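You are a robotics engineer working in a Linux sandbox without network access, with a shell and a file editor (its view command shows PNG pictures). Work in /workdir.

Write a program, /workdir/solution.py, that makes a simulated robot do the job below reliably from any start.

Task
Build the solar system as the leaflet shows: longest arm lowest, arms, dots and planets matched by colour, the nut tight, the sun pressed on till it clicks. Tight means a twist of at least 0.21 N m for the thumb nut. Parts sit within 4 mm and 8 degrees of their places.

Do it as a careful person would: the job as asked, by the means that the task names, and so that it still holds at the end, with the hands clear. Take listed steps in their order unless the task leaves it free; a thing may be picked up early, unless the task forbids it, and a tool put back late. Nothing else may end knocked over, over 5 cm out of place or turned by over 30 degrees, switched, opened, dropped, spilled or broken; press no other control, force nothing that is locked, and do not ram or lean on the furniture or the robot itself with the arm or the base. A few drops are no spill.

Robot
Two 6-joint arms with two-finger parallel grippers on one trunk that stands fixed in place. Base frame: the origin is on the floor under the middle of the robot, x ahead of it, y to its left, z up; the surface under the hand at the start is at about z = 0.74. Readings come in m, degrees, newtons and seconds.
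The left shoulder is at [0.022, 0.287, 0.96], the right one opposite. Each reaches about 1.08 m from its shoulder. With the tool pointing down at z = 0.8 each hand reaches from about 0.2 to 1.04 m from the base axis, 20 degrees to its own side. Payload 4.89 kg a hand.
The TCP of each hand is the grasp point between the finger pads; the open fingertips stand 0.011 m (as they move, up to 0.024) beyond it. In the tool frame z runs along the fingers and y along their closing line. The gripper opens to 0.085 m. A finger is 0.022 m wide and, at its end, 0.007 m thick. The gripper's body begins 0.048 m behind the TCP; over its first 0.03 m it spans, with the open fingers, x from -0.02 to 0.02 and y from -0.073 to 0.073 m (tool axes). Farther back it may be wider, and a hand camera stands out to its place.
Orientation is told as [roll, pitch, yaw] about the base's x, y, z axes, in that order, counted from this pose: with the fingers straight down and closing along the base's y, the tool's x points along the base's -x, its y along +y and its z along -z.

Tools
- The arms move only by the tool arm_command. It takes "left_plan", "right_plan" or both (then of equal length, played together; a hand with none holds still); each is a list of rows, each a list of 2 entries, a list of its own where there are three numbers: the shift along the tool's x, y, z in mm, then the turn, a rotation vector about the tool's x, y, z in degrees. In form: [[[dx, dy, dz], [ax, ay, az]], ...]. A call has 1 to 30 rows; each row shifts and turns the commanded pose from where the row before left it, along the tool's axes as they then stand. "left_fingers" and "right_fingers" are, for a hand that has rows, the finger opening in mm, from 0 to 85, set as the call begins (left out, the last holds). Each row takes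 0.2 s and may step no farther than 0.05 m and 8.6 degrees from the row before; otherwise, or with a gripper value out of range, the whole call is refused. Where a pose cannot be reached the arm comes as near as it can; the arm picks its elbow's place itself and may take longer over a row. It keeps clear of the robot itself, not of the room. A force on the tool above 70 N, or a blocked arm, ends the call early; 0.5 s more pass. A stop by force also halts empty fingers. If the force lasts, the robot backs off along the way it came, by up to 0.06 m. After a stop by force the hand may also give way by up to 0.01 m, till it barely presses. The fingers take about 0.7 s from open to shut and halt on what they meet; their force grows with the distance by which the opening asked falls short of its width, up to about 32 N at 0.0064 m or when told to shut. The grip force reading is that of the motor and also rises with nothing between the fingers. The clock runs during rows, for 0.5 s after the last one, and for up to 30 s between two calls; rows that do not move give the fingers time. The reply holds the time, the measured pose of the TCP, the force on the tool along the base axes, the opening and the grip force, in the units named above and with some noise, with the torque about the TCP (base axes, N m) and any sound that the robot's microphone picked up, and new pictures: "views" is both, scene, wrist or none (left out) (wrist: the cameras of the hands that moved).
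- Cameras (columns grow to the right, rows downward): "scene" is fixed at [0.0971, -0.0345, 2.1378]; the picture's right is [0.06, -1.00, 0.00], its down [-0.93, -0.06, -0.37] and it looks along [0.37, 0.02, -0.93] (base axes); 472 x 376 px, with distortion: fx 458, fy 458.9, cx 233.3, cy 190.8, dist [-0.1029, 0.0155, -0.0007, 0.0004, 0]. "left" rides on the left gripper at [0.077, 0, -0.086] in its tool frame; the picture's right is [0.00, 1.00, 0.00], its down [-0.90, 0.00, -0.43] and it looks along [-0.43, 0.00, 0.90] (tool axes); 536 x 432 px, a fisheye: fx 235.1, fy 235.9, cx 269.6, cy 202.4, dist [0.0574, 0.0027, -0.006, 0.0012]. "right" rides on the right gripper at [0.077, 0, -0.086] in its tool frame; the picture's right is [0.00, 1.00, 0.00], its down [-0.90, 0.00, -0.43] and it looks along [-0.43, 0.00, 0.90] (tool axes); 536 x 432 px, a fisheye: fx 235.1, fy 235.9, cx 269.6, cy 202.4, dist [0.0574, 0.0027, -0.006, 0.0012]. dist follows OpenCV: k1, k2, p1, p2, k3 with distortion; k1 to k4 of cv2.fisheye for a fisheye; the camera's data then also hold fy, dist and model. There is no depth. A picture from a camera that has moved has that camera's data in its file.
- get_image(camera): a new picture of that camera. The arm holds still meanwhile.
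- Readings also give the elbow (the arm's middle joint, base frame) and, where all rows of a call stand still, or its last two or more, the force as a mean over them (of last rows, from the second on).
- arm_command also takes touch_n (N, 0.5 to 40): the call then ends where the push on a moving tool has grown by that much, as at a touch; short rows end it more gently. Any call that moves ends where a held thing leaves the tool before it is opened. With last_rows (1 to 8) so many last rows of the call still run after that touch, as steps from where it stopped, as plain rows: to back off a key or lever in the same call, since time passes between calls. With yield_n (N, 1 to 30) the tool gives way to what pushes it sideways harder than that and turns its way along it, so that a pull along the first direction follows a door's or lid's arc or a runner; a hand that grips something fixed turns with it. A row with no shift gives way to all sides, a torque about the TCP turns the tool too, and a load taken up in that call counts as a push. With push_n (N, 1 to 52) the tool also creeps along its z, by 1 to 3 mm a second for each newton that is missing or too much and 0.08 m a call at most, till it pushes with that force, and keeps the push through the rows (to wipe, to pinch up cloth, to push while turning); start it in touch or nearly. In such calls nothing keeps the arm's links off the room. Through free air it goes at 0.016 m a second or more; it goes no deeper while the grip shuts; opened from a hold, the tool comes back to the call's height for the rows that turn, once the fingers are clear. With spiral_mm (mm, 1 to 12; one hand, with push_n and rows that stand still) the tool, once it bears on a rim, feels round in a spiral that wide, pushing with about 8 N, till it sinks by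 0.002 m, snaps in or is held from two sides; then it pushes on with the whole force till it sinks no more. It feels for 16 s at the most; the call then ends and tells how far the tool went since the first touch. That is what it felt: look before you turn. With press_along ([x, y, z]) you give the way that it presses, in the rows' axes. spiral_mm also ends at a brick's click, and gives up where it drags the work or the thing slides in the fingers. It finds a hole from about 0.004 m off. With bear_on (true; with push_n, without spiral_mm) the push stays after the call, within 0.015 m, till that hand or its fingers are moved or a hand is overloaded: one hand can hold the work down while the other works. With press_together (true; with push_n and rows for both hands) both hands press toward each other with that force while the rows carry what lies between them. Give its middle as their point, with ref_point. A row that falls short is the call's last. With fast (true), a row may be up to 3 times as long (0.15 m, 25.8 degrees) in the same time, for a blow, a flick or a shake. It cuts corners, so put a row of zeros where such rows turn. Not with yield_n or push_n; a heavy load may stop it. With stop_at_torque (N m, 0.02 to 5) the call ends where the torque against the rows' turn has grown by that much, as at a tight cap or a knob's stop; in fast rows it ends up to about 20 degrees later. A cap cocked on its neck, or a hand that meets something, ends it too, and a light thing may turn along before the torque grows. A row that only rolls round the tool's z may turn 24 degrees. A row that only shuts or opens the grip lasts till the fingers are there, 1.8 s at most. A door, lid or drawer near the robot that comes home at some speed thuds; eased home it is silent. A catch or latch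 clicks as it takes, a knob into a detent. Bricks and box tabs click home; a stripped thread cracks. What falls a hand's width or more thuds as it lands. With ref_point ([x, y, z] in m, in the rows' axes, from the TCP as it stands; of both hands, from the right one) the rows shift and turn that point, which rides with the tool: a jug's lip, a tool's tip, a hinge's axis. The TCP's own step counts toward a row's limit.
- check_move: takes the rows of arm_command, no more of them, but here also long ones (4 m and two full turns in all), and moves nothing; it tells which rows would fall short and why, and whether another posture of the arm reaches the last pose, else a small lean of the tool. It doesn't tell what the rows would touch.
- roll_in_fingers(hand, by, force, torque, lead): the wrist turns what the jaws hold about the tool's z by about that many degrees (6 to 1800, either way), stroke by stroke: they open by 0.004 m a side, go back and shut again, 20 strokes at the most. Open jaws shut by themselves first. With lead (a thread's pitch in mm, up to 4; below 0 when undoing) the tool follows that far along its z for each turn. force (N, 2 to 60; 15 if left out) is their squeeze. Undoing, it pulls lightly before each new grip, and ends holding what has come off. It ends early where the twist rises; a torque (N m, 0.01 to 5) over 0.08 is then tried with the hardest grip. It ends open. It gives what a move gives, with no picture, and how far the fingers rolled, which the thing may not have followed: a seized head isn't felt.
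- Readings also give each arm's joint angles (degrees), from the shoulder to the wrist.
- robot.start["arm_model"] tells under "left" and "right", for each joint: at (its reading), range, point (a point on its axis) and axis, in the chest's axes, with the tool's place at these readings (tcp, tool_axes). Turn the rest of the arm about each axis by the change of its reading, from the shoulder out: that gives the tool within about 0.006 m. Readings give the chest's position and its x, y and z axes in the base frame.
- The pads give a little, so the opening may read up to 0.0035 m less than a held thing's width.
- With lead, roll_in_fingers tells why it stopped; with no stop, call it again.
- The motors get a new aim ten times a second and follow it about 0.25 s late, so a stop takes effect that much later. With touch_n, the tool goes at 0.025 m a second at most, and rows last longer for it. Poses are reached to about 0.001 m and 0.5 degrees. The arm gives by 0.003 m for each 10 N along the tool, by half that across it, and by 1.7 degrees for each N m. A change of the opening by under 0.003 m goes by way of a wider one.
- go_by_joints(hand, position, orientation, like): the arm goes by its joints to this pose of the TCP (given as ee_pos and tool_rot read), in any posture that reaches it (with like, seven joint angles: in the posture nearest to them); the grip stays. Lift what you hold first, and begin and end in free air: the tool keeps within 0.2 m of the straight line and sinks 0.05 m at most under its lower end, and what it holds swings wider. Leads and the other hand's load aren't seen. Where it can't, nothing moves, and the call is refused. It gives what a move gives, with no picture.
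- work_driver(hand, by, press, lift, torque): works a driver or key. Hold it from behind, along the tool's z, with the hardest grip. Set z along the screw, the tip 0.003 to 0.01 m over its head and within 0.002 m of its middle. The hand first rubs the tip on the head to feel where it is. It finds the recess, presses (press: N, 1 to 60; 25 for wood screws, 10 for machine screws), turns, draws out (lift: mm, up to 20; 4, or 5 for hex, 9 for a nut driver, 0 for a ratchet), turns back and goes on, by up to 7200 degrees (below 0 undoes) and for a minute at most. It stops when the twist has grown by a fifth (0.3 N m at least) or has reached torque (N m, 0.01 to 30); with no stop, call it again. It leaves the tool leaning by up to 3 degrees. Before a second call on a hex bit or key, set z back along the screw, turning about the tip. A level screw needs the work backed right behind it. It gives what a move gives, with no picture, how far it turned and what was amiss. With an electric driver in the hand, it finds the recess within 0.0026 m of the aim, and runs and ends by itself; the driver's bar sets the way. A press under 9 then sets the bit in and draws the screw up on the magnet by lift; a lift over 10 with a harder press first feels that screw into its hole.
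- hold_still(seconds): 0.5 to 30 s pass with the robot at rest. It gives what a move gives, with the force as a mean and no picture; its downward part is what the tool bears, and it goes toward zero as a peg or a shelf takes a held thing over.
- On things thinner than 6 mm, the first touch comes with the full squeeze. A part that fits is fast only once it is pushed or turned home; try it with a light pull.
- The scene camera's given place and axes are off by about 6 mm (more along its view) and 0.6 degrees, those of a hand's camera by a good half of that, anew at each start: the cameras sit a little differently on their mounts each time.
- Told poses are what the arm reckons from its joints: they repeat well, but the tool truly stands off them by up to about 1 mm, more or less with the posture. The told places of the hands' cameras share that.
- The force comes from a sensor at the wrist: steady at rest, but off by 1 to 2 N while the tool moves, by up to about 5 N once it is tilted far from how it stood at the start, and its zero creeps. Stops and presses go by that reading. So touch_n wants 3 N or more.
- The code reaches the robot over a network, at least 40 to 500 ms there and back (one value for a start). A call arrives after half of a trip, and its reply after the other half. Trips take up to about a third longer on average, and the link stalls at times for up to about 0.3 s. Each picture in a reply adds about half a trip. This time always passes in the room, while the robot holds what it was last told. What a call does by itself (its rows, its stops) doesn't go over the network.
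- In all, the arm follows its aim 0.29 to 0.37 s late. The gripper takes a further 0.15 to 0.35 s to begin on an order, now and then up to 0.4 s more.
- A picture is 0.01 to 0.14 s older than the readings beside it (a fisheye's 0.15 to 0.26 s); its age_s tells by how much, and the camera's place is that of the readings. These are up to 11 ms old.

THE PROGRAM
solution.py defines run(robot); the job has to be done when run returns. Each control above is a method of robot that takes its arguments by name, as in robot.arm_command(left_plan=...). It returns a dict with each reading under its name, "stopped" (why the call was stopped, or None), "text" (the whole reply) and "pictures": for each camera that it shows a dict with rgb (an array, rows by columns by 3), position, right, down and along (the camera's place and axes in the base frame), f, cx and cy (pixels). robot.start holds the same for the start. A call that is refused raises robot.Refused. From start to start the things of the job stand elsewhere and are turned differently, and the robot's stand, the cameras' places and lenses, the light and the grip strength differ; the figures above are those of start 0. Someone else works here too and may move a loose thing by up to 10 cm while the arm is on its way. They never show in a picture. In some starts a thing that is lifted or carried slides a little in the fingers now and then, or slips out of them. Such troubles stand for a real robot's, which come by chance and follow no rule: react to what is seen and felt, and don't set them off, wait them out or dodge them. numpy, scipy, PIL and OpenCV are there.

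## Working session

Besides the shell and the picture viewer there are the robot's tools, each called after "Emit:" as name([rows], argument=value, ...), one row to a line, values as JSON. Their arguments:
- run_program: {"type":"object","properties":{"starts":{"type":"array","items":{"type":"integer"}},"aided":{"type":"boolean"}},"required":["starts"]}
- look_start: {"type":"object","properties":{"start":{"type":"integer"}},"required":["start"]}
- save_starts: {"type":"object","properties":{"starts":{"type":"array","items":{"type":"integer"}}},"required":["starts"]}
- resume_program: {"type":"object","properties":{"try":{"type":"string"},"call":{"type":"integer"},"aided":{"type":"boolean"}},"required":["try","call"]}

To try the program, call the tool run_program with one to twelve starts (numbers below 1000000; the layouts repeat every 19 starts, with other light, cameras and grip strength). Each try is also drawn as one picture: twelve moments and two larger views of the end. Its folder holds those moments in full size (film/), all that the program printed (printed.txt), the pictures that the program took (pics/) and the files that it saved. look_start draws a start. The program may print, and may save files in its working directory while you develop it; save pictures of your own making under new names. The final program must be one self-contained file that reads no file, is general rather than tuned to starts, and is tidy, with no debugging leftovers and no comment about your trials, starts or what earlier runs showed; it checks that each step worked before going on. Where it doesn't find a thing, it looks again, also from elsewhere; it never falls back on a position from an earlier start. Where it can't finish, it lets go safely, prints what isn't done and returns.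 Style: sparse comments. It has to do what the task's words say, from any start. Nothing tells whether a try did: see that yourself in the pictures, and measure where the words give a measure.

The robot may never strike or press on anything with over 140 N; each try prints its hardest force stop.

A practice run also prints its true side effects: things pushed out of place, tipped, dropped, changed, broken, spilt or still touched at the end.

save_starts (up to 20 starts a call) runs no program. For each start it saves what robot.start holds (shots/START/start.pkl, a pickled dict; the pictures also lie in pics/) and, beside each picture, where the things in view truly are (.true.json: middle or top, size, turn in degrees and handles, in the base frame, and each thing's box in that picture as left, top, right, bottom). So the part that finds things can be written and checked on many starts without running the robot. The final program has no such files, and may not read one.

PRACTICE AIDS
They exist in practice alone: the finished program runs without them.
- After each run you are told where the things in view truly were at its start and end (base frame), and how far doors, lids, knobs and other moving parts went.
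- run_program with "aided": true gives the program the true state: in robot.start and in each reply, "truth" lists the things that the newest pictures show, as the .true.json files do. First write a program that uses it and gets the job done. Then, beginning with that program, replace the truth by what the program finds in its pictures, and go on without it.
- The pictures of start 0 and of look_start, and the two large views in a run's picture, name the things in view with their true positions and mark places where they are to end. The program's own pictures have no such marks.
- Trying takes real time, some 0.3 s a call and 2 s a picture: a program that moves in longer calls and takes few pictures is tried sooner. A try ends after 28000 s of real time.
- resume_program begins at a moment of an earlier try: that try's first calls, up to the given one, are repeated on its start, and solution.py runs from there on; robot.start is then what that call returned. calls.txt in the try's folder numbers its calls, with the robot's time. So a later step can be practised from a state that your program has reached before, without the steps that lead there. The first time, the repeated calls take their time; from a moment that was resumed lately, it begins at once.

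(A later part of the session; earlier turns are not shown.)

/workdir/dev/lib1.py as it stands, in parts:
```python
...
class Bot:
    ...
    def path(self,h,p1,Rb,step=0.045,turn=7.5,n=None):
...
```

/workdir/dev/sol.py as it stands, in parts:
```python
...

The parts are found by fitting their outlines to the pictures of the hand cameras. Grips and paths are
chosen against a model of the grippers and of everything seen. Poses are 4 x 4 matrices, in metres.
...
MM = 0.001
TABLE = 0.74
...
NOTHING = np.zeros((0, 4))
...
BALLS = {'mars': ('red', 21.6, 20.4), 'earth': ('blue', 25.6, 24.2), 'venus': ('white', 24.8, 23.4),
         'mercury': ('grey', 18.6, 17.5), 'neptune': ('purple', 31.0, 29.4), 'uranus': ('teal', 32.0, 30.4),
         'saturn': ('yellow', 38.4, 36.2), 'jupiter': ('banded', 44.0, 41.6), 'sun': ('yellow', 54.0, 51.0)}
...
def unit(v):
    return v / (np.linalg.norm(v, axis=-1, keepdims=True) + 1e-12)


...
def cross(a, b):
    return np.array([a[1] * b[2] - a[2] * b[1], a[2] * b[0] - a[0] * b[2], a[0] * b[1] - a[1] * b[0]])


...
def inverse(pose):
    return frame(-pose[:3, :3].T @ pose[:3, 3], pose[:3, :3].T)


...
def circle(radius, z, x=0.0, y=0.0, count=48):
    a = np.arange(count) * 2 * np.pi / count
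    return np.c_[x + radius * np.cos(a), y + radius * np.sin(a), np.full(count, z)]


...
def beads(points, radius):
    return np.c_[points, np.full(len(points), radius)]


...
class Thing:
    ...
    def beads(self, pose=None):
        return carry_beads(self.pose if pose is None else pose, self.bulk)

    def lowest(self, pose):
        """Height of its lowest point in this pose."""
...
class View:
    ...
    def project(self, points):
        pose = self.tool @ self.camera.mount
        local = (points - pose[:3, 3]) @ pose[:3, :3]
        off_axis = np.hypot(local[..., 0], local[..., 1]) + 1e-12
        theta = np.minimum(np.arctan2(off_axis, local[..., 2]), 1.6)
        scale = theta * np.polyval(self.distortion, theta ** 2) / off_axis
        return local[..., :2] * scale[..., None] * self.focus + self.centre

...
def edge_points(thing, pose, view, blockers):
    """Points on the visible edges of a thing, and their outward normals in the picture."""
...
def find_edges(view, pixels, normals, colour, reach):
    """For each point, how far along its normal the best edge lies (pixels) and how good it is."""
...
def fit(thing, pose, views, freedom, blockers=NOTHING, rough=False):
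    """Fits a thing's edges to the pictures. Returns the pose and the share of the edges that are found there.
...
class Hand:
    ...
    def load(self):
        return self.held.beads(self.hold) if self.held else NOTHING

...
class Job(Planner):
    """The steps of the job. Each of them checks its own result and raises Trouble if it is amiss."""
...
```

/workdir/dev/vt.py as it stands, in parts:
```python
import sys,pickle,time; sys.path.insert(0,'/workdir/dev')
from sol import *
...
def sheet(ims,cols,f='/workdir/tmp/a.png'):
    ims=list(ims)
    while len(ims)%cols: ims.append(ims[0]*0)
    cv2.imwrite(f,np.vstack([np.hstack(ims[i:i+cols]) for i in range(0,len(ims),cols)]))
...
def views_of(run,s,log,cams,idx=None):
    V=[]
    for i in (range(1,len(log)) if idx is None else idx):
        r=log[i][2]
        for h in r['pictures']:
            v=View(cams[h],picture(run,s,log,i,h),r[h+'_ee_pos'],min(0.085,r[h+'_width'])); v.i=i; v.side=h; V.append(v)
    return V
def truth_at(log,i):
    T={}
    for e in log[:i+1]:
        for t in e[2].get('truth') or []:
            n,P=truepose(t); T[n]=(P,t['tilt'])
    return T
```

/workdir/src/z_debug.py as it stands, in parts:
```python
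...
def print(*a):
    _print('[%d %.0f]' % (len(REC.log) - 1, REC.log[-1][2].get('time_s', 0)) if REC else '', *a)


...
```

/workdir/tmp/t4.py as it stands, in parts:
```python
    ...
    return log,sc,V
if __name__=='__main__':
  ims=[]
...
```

View /workdir/runs/010_start1/film.png

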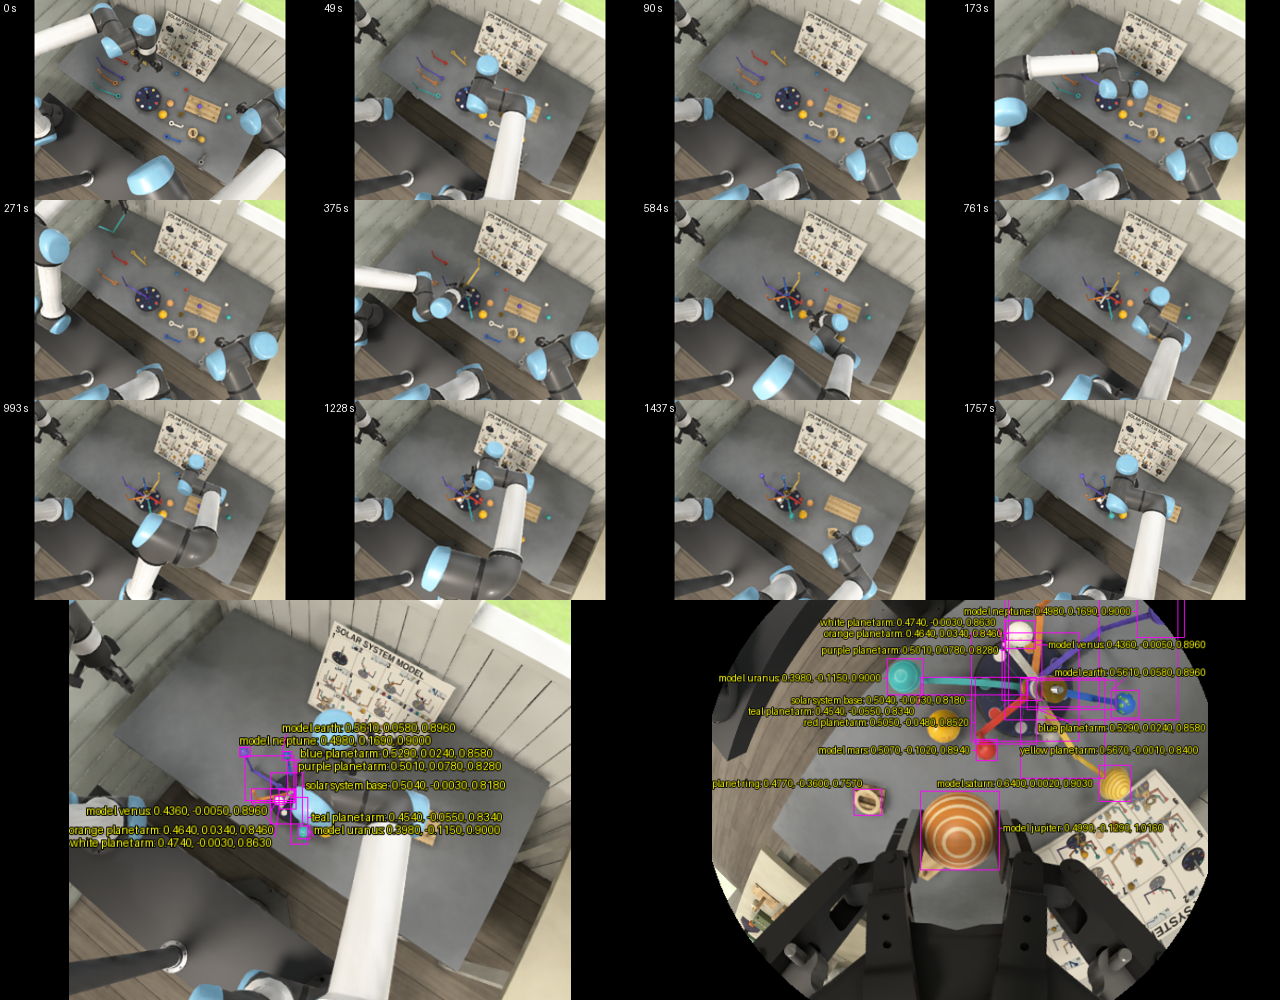

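```bash
cd /workdir && cat > dev/rv.py <<'E'
"""Replay helper: state and views at a call of a run."""
import sys; sys.path.insert(0,'/workdir/dev')
from vt import *
import sol
class R: pass
_logs={}
def getlog(run,s):
    if (run,s) not in _logs: _logs[run,s]=load(run,s)
    return _logs[run,s]
def job_at(run,s,i,after=False):
    """The job's state just before call i's reply is used (after: once it has been)."""
    log=getlog(run,s); r=R(); r.start=log[i][2]; r.Refused=Exception; j=Job(r); st=log[min(i+after,len(log)-1)][3]
    for n,(p,m,a) in st['poses'].items():
        t=j.things[n]; t.pose,t.mounted,t.axis_known=p,m,a
    for h in j.hands:
        h.camera.mount,h.camera.casts,held,h.hold=st['hands'][h.side][:4]; h.held=held and j.things[held]
    j.dots=st['dots']; j.area=st.get('area'); j.run=run,s
    return j
def view_at(j,i):
    run,s=j.run; log=getlog(run,s); v=views_of(run,s,log,{h.side:h.camera for h in j.hands},[i])[0]
    _,_,held,hold=log[i][3]['hands'][v.side][:4]
    if held: v.held=j.things[held]; v.load=v.held.beads(v.tool@hold)
    v.hand=[h for h in j.hands if h.side==v.side][0]
    return v
def looks(run,s,a=1,b=10**6):
    return [i for i,e in enumerate(getlog(run,s)) if e[2]['pictures'] and a<=i<=b]
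def show(j,v,sc=1.5,size=280,at=None,only=None):
    items=[(t,t.pose) for t in j.things.values() if t.pose is not None and t not in [h.held for h in j.hands]]
    items+=[(h.held,(v.tool if h is v.hand else h.pose)@h.hold) for h in j.hands if h.held]
    c=v.project(at) if at is not None else np.array([268,216.]); x0,y0=(c-size/2).astype(int)
    im=cv2.warpAffine(v.rgb[...,::-1],np.array([[sc,0,-x0*sc],[0,sc,-y0*sc]],float),(int(size*sc),)*2,flags=cv2.INTER_CUBIC)
    for t,pose in items:
        if only is not None and t.name not in only: continue
        P,n=edge_points(t,pose,v,j.beads(t))
        for u in v.project(P): cv2.circle(im,tuple(np.round((u-[x0,y0])*sc).astype(int)),0,(0,255,0),1)
    im=im[::-1,::-1].copy(); cv2.putText(im,'%s:%d'%(j.run[1],v.i),(3,12),0,0.4,(255,255,0),1)
    return im
if __name__=='__main__':
    run,cols,sc,size=int(sys.argv[1]),int(sys.argv[2]),float(sys.argv[3]),int(sys.argv[4]); ims=[]
    for a in sys.argv[5:]:
        s,i,*n=a.split(':'); s=int(s); i=looks(run,s,1,int(i))[-1]; j=job_at(run,s,i,True); v=view_at(j,i); at=None
        if n:
            t=j.things[n[0].replace('_',' ')]; h=[h for h in j.hands if h.held is t]
            p=h[0].pose@h[0].hold if h else t.pose if t.pose is not None else job_at(run,s,i).things[t.name].pose
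            at=p[:3,3]
        ims.append(show(j,v,sc,size,at,[] if len(n)>1 else None))
    sheet(ims,cols)
E
grep -E "  hold" runs/010_start1/printed.txt | head -32 | cut -c1-110; python3 dev/rv.py 10 3 2 230 1:89:teal_arm 1:232:white_arm 15:69:purple_arm 0:327:earth 0:437:mercury 1:541:jupiter
```

```text
[65 166]  hold purple arm 0.86/0.84 [-0.1   0.46  0.86] [ 0.03  1.96 -0.28]
[67 171]  hold purple arm 0.77/0.75 [ 0.41 -0.22  0.72] [-0.14  3.24 -0.02]
[69 174]  hold purple arm 0.85/0.83 [-0.24  0.08  0.87] [-0.08  1.41  0.  ]
[85 223]  hold teal arm 0.84/0.84 [0.42 0.97 0.91] [ 0.3   3.87 -0.47]
[87 230]  hold teal arm 0.83/0.91 [ 1.68 -0.43 -1.05] [1.09 3.08 1.14]
[89 233]  hold teal arm 0.85/0.84 [0.05 0.02 0.14] [-0.09  1.   -0.11]
[129 316]  hold teal arm 0.91/0.89 [ 0.13 -0.29  0.67] [ 0.41  3.5  -0.34]
[131 319]  hold teal arm 0.87/0.86 [ 0.18 -0.02  0.07] [0.07 0.96 0.11]
[147 365]  hold yellow arm 0.87/0.86 [-0.93  0.88  2.3 ] [ 0.01 -0.01 -0.82]
[150 376]  hold yellow arm 0.82/0.78 [ 0.2  -0.02 -0.23] [-0.3   0.82 -0.23]
[152 379]  hold yellow arm 0.78/0.76 [0.44 0.12 0.05] [-0.28  1.44 -0.23]
[167 424]  hold orange arm 0.97/0.96 [-0.06  0.65  0.23] [-0.23 -0.55  0.37]
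[169 429]  hold orange arm 0.93/0.92 [ 0.18  0.12 -0.23] [-0.37 -0.62  0.54]
[171 432]  hold orange arm 0.93/0.92 [-0.05 -0.   -0.01] [-0.01 -0.08  0.02]
[186 474]  hold red arm 0.80/0.73 [-0.18  0.61  0.63] [ 0.19  0.55 -0.76]
[189 483]  hold red arm 0.78/0.78 [-0.16 -0.36  0.45] [-0.52  0.8   0.09]
[191 486]  hold red arm 0.78/0.79 [-0.17  0.02  0.4 ] [-0.18  0.7  -0.08]
[207 530]  hold blue arm 0.83/0.82 [-0.69  0.46  2.01] [-0.07  2.95  0.53]
[210 542]  hold blue arm 0.76/0.77 [-0.45  0.15  0.82] [ 0.01  1.42 -0.26]
[212 545]  hold blue arm 0.78/0.79 [-0.04 -0.11  0.14] [-0.05  0.54  0.11]
[227 585]  hold white arm 0.73/0.80 [-0.11  1.4  -0.77] [-0.74 -6.14  1.04]
[230 596]  hold white arm 0.86/0.87 [ 1.06 -0.16 -0.92] [ 0.13  0.41 -0.19]
[232 599]  hold white arm 0.87/0.87 [ 0.16  0.02 -0.15] [-0.02  0.54  0.04]
[273 688]  hold white arm 0.87/0.88 [-0.6  -0.36  0.99] [ 0.73 -0.22 -1.31]
[275 691]  hold white arm 0.88/0.87 [-0.03  0.15  0.09] [-0.05  0.54  0.08]
[291 734]  hold grey arm 0.75/0.81 [-0.29  0.7   0.54] [ 0.18 -1.47 -0.23]
[293 740]  hold grey arm 0.83/0.84 [ 0.67 -0.19 -1.93] [-0.31 -2.8   0.67]
[295 742]  hold grey arm 0.86/0.87 [-0.03  0.09 -0.19] [-0.2  -0.2   0.38]
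[313 792]  hold nut 0.90/0.91 [ 0.14  0.47 -0.26] [-0.07  0.11  0.  ]
[315 797]  hold nut 0.82/0.80 [ 0.03 -0.13 -0.4 ] [-0.04  1.25  0.  ]
[317 800]  hold nut 0.76/0.75 [-0.07 -0.05  0.06] [-0.03  0.44  0.  ]
[334 1005]  hold mars 1.00/1.00 [-0.23  0.74 -0.52] [0. 0. 0.]
```

View /workdir/tmp/a.png

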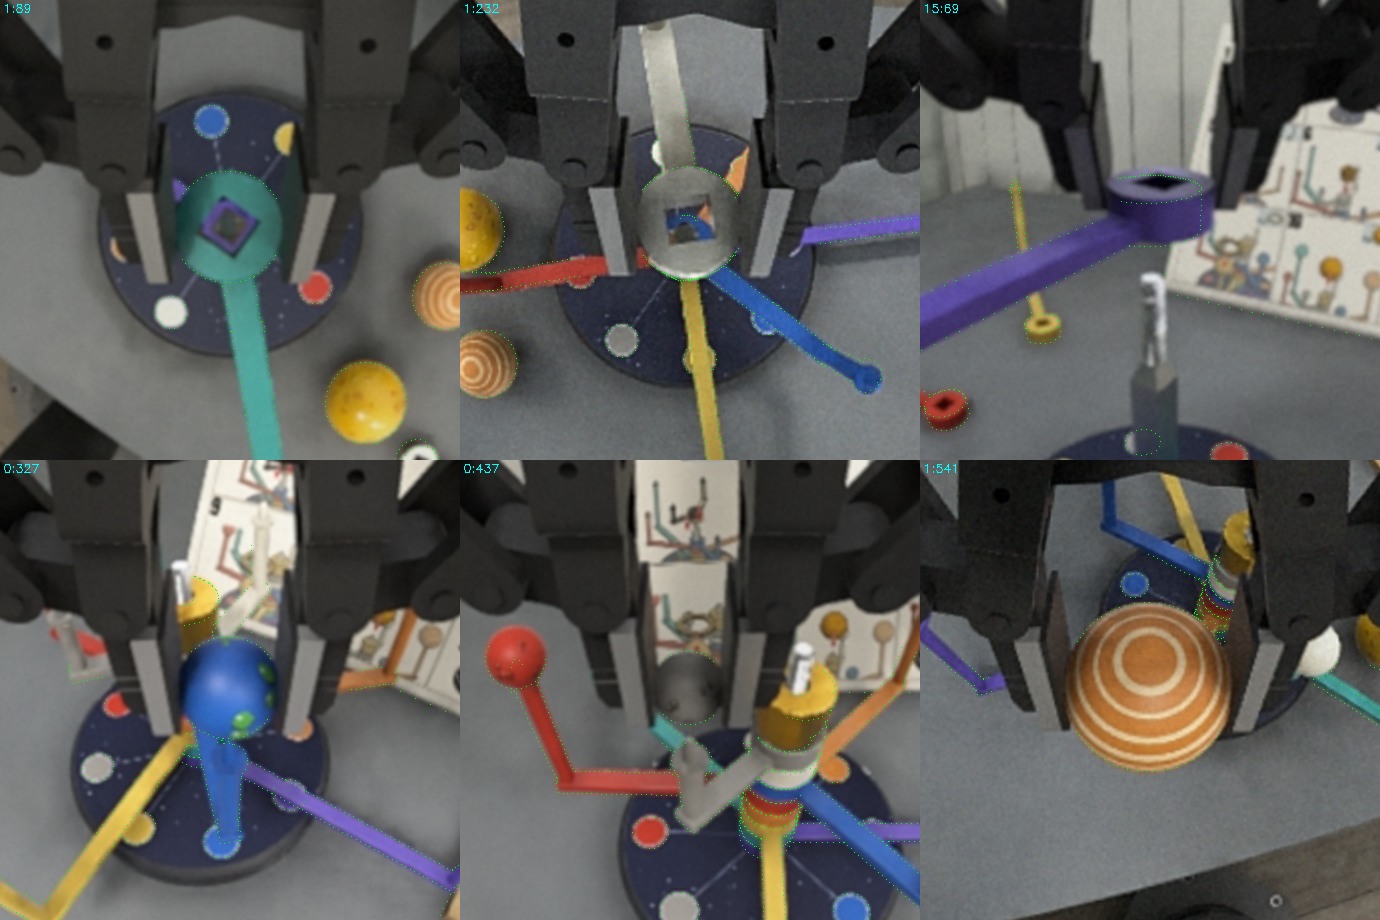

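```bash
cd /workdir && python3 - <<'E'
import sys; sys.path.insert(0,'dev')
from rv import *
ims=[]
j=job_at(10,15,60,True); v=view_at(j,60); ims.append(show(j,v,1.5,300))
j=job_at(10,15,65); v=view_at(j,65); ims.append(show(j,v,1.5,300))
for i in range(60,66):
    r=getlog(10,15)[i][2]; print(i,r['right_ee_pos'],r['right_wrist_force'],r['right_width'],r.get('stopped'))
print([ (t['centre'],t['yaw'],t['tilt']) for t in getlog(10,15)[65][2]['truth'] if 'purple' in t['name']])
log=getlog(10,12); last=None
for i,e in enumerate(log):
    for t in e[2].get('truth') or []:
        if 'red' in t['name'] and (t['centre'],t['tilt'])!=last: last=(t['centre'],t['tilt']); print(i,last,t['yaw'])
print(looks(10,12,56,145))
for i in (77,80,137,178):
    i=looks(10,12,1,i)[-1]; j=job_at(10,12,i,i!=178); v=view_at(j,i); ims.append(show(j,v,1.125,400))
sheet(ims,3)
E
grep -E "^\[" runs/010_start12/printed.txt | head -14 | cut -c1-150
```

```text
60 [0.5032, 0.2361, 0.828] [-1.4, 0.2, 0.2] 0.0423 None
61 [0.5036, 0.2374, 0.8078] [-1.4, 0.3, 0.5] 0.0423 None
62 [0.5034, 0.2365, 0.7677] [-2.9, -0.5, 0.2] 0.0423 None
63 [0.5033, 0.2365, 0.7676] [-2.2, -0.1, 0.5] 0.0296 None
64 [0.5038, 0.2375, 0.8173] [-2.0, -0.1, -0.8] 0.0296 None
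65 [0.5038, 0.2375, 0.8172] [-2.1, 0.0, -0.8] 0.0296 None
[([0.504, 0.314, 0.856], 93.0, 0)]
0 ([0.63, 0.18, 0.782], 0) -151.0
141 ([0.63, 0.172, 0.823], 12) -150.0
142 ([0.629, 0.172, 0.823], 12) -150.0
143 ([0.629, 0.167, 0.982], 22) -150.0
144 ([0.482, 0.461, 0.983], 77) 78.0
146 ([0.643, 0.44, 0.981], 77) 78.0
148 ([0.803, 0.421, 0.982], 77) 78.0
150 ([0.803, 0.14, 0.982], 77) 78.0
151 ([0.803, 0.14, 0.983], 77) 78.0
152 ([0.643, 0.2, 0.981], 77) 78.0
154 ([0.483, 0.169, 0.981], 77) 79.0
156 ([0.387, 0.527, 1.031], 77) 108.0
163 ([0.386, 0.527, 1.031], 77) 108.0
164 ([0.387, 0.527, 1.031], 77) 107.0
170 ([0.536, 0.256, 0.864], 12) -97.0
172 ([0.557, 0.274, 0.88], 12) -97.0
173 ([0.556, 0.275, 0.804], 12) -97.0
174 ([0.556, 0.274, 0.79], 12) -98.0
175 ([0.51, 0.28, 0.768], 63) -91.0
176 ([0.507, 0.283, 0.751], 90) -94.0
[57, 59, 64, 66, 68, 75, 77, 79, 84, 86, 88, 95, 97, 99, 104, 106, 108, 114, 116, 118, 123, 125, 127, 133, 135, 137, 142, 145]
[40 81] right 13 misfit 0.15 [0.34 4.85 1.75]
[55 117] left 13 misfit 0.11 [-1.15 -6.47 -4.22]
[59 150] pick purple arm left mount cost 2.7 tilt 45 share 0.90
[64 161]  hold purple arm 0.88/0.89 [-0.92 -0.24  1.23] [ 0.24 -0.06  0.32]
[66 166]  hold purple arm 0.85/0.87 [-0.18 -0.2   0.96] [0.21 0.26 0.14]
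[68 168]  hold purple arm 0.85/0.88 [-0.13  0.27  0.76] [ 0.26  2.24 -0.17]
[69 170] mount purple arm cost 1.3 tilt 42
[72 186]  down 0 left 0.5 [-2.9 -5.1  2.7]
[75 192]  seated purple arm 0.87 [0.29 0.47 0.04] [ 0.21  0.1  -0.06]
[79 206] pick teal arm left mount cost 1.7 tilt 45 share 0.91
[84 216]  hold teal arm 0.85/0.83 [-0.48 -0.26  1.36] [0.37 2.56 0.12]
[86 224]  hold teal arm 0.85/0.86 [0.44 0.08 0.3 ] [ 0.05  2.06 -0.03]
[88 227]  hold teal arm 0.86/0.85 [ 0.22 -0.04  0.  ] [-0.02  1.23 -0.03]
[89 228] mount teal arm cost 1.0 tilt 39
```

View /workdir/tmp/a.png

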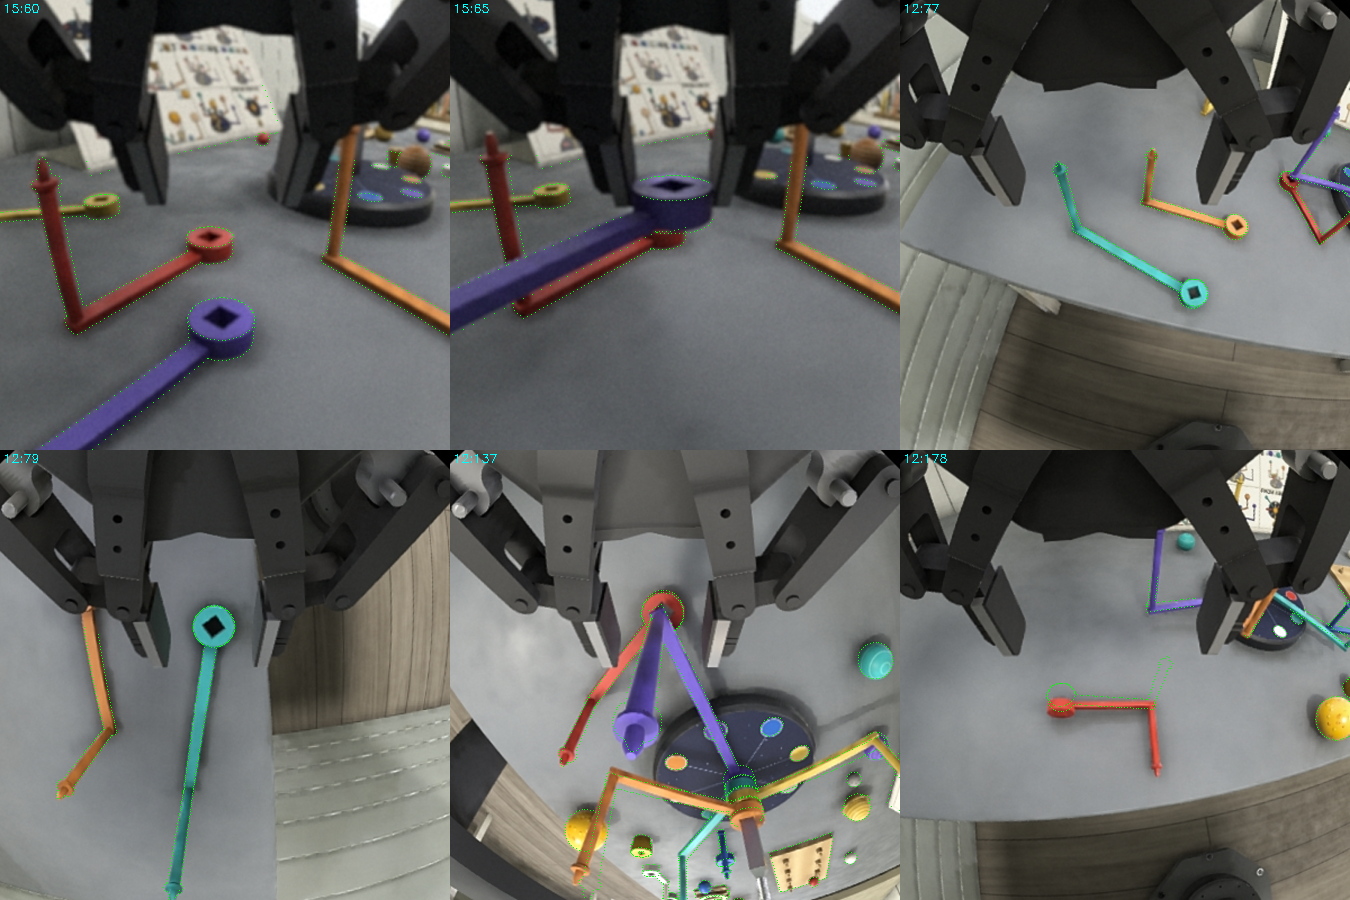

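```bash
cd /workdir && python3 - <<'E'
import sys; sys.path.insert(0,'dev')
from rv import *
for s in (0,1):
    log=getlog(10,s); seen=set()
    print({(i,e[2]['heard']) for i,e in enumerate(log) if e[2].get('heard')})
    for i in looks(10,s,56):
        side=list(log[i][2]['pictures'])[0]; held=log[i][3]['hands'][side][2]
        if held and held not in seen and (held in BALLS or held=='nut'):
            seen.add(held); j=job_at(10,s,i); v=view_at(j,i); t=v.hand.held; st=v.tool@v.hand.hold
            los=unit(st[:3,3]-v.eye); y=v.tool[:3,1]
            p,sh=fit(t,st,[v],np.array([np.r_[y,0,0,0],np.r_[cross(los,y),0,0,0]]))
            P,n=edge_points(t,p,v,NOTHING); o,q=find_edges(v,v.project(P),n,t.colour,1.5)
            lying=job_at(10,s,i-4).things[held].pose; tr=truth_at(log,i-5).get(held)
            print(s,held,'y %.2f share %.2f  true diam %.1f (%.1f) grip %.1f'%((inverse(v.tool)@p)[1,3]/MM,sh,2*(t.radius+np.median(o[q>.3])/235*np.linalg.norm(p[:3,3]-v.eye))/MM,2*t.radius/MM,v.width/MM),'lowest %.1f'%((t.lowest(lying)-TABLE)/MM), tr and (lying-tr[0])[:3,3]/MM)
print([(t['name'],t['size']) for t in log[1][2].get('truth') or log[0][2]['truth']])
E
```

```text
set()
0 jupiter y 0.12 share 0.90  true diam 44.0 (44.0) grip 43.2 lowest 1.5 [-0.07  0.5   1.34]
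0 nut y 0.06 share 0.80  true diam -0.0 (0.0) grip 29.3 lowest -0.1 None
0 mars y 0.03 share 1.00  true diam 21.8 (21.6) grip 21.3 lowest -0.5 [-0.    0.63 -0.31]
0 earth y 0.06 share 0.80  true diam 25.9 (25.6) grip 25.5 lowest -0.6 [ 0.46 -0.01 -0.53]
0 venus y 0.03 share 0.92  true diam 25.1 (24.8) grip 24.8 lowest 0.5 [0.07 0.17 0.16]
0 mercury y -0.05 share 0.71  true diam 18.8 (18.6) grip 18.0 lowest -0.9 None
0 neptune y 0.01 share 1.00  true diam 31.1 (31.0) grip 29.5 lowest 0.2 [-0.    0.53 -0.1 ]
0 uranus y 0.04 share 1.00  true diam 31.8 (32.0) grip 31.5 lowest 0.5 [0.11 0.49 0.7 ]
0 saturn y 0.01 share 0.64  true diam 38.8 (38.4) grip 44.7 lowest 6.2 [-0.21  0.02 -1.48]
set()
1 nut y 0.74 share 0.90  true diam -0.0 (0.0) grip 30.1 lowest -0.3 None
1 mars y 0.62 share 1.00  true diam 21.7 (21.6) grip 21.7 lowest -1.1 [-0.15  0.57 -0.93]
1 earth y 0.59 share 0.85  true diam 25.5 (25.6) grip 25.5 lowest 0.4 [-0.6   0.44  0.46]
1 venus y 0.75 share 0.91  true diam 25.2 (24.8) grip 24.8 lowest -0.2 [ 0.2   0.87 -0.52]
1 mercury y 0.44 share 0.72  true diam 18.7 (18.6) grip 18.5 lowest 9.1 None
1 neptune y 0.67 share 0.99  true diam 30.7 (31.0) grip 30.8 lowest 10.8 [-0.04  1.09  0.45]
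1 uranus y 0.64 share 0.99  true diam 31.9 (32.0) grip 31.1 lowest -0.3 [ 0.11  0.77 -0.06]
1 saturn y 0.64 share 0.95  true diam 38.7 (38.4) grip 44.4 lowest -0.4 [ 0.63 -0.07 -0.09]
1 jupiter y 0.61 share 1.00  true diam 44.4 (44.0) grip 42.7 lowest -0.3 [-0.03  0.75 -0.46]
[('solar system base', [0.168, 0.168, 0.157]), ('purple planet arm', [0.193, 0.03, 0.132]), ('model neptune', [0.031, 0.031, 0.03]), ('teal planet arm', [0.175, 0.03, 0.12]), ('model uranus', [0.032, 0.032, 0.031]), ('yellow planet arm', [0.157, 0.03, 0.108]), ('model saturn', [0.045, 0.045, 0.036]), ('planet ring', [0.058, 0.058, 0.004]), ('orange planet arm', [0.139, 0.03, 0.096]), ('model jupiter', [0.044, 0.044, 0.042]), ('red planet arm', [0.121, 0.03, 0.084]), ('model mars', [0.022, 0.022, 0.02]), ('blue planet arm', [0.105, 0.03, 0.071]), ('model earth', [0.026, 0.026, 0.024]), ('white planet arm', [0.089, 0.03, 0.059]), ('model venus', [0.025, 0.025, 0.023])]
```

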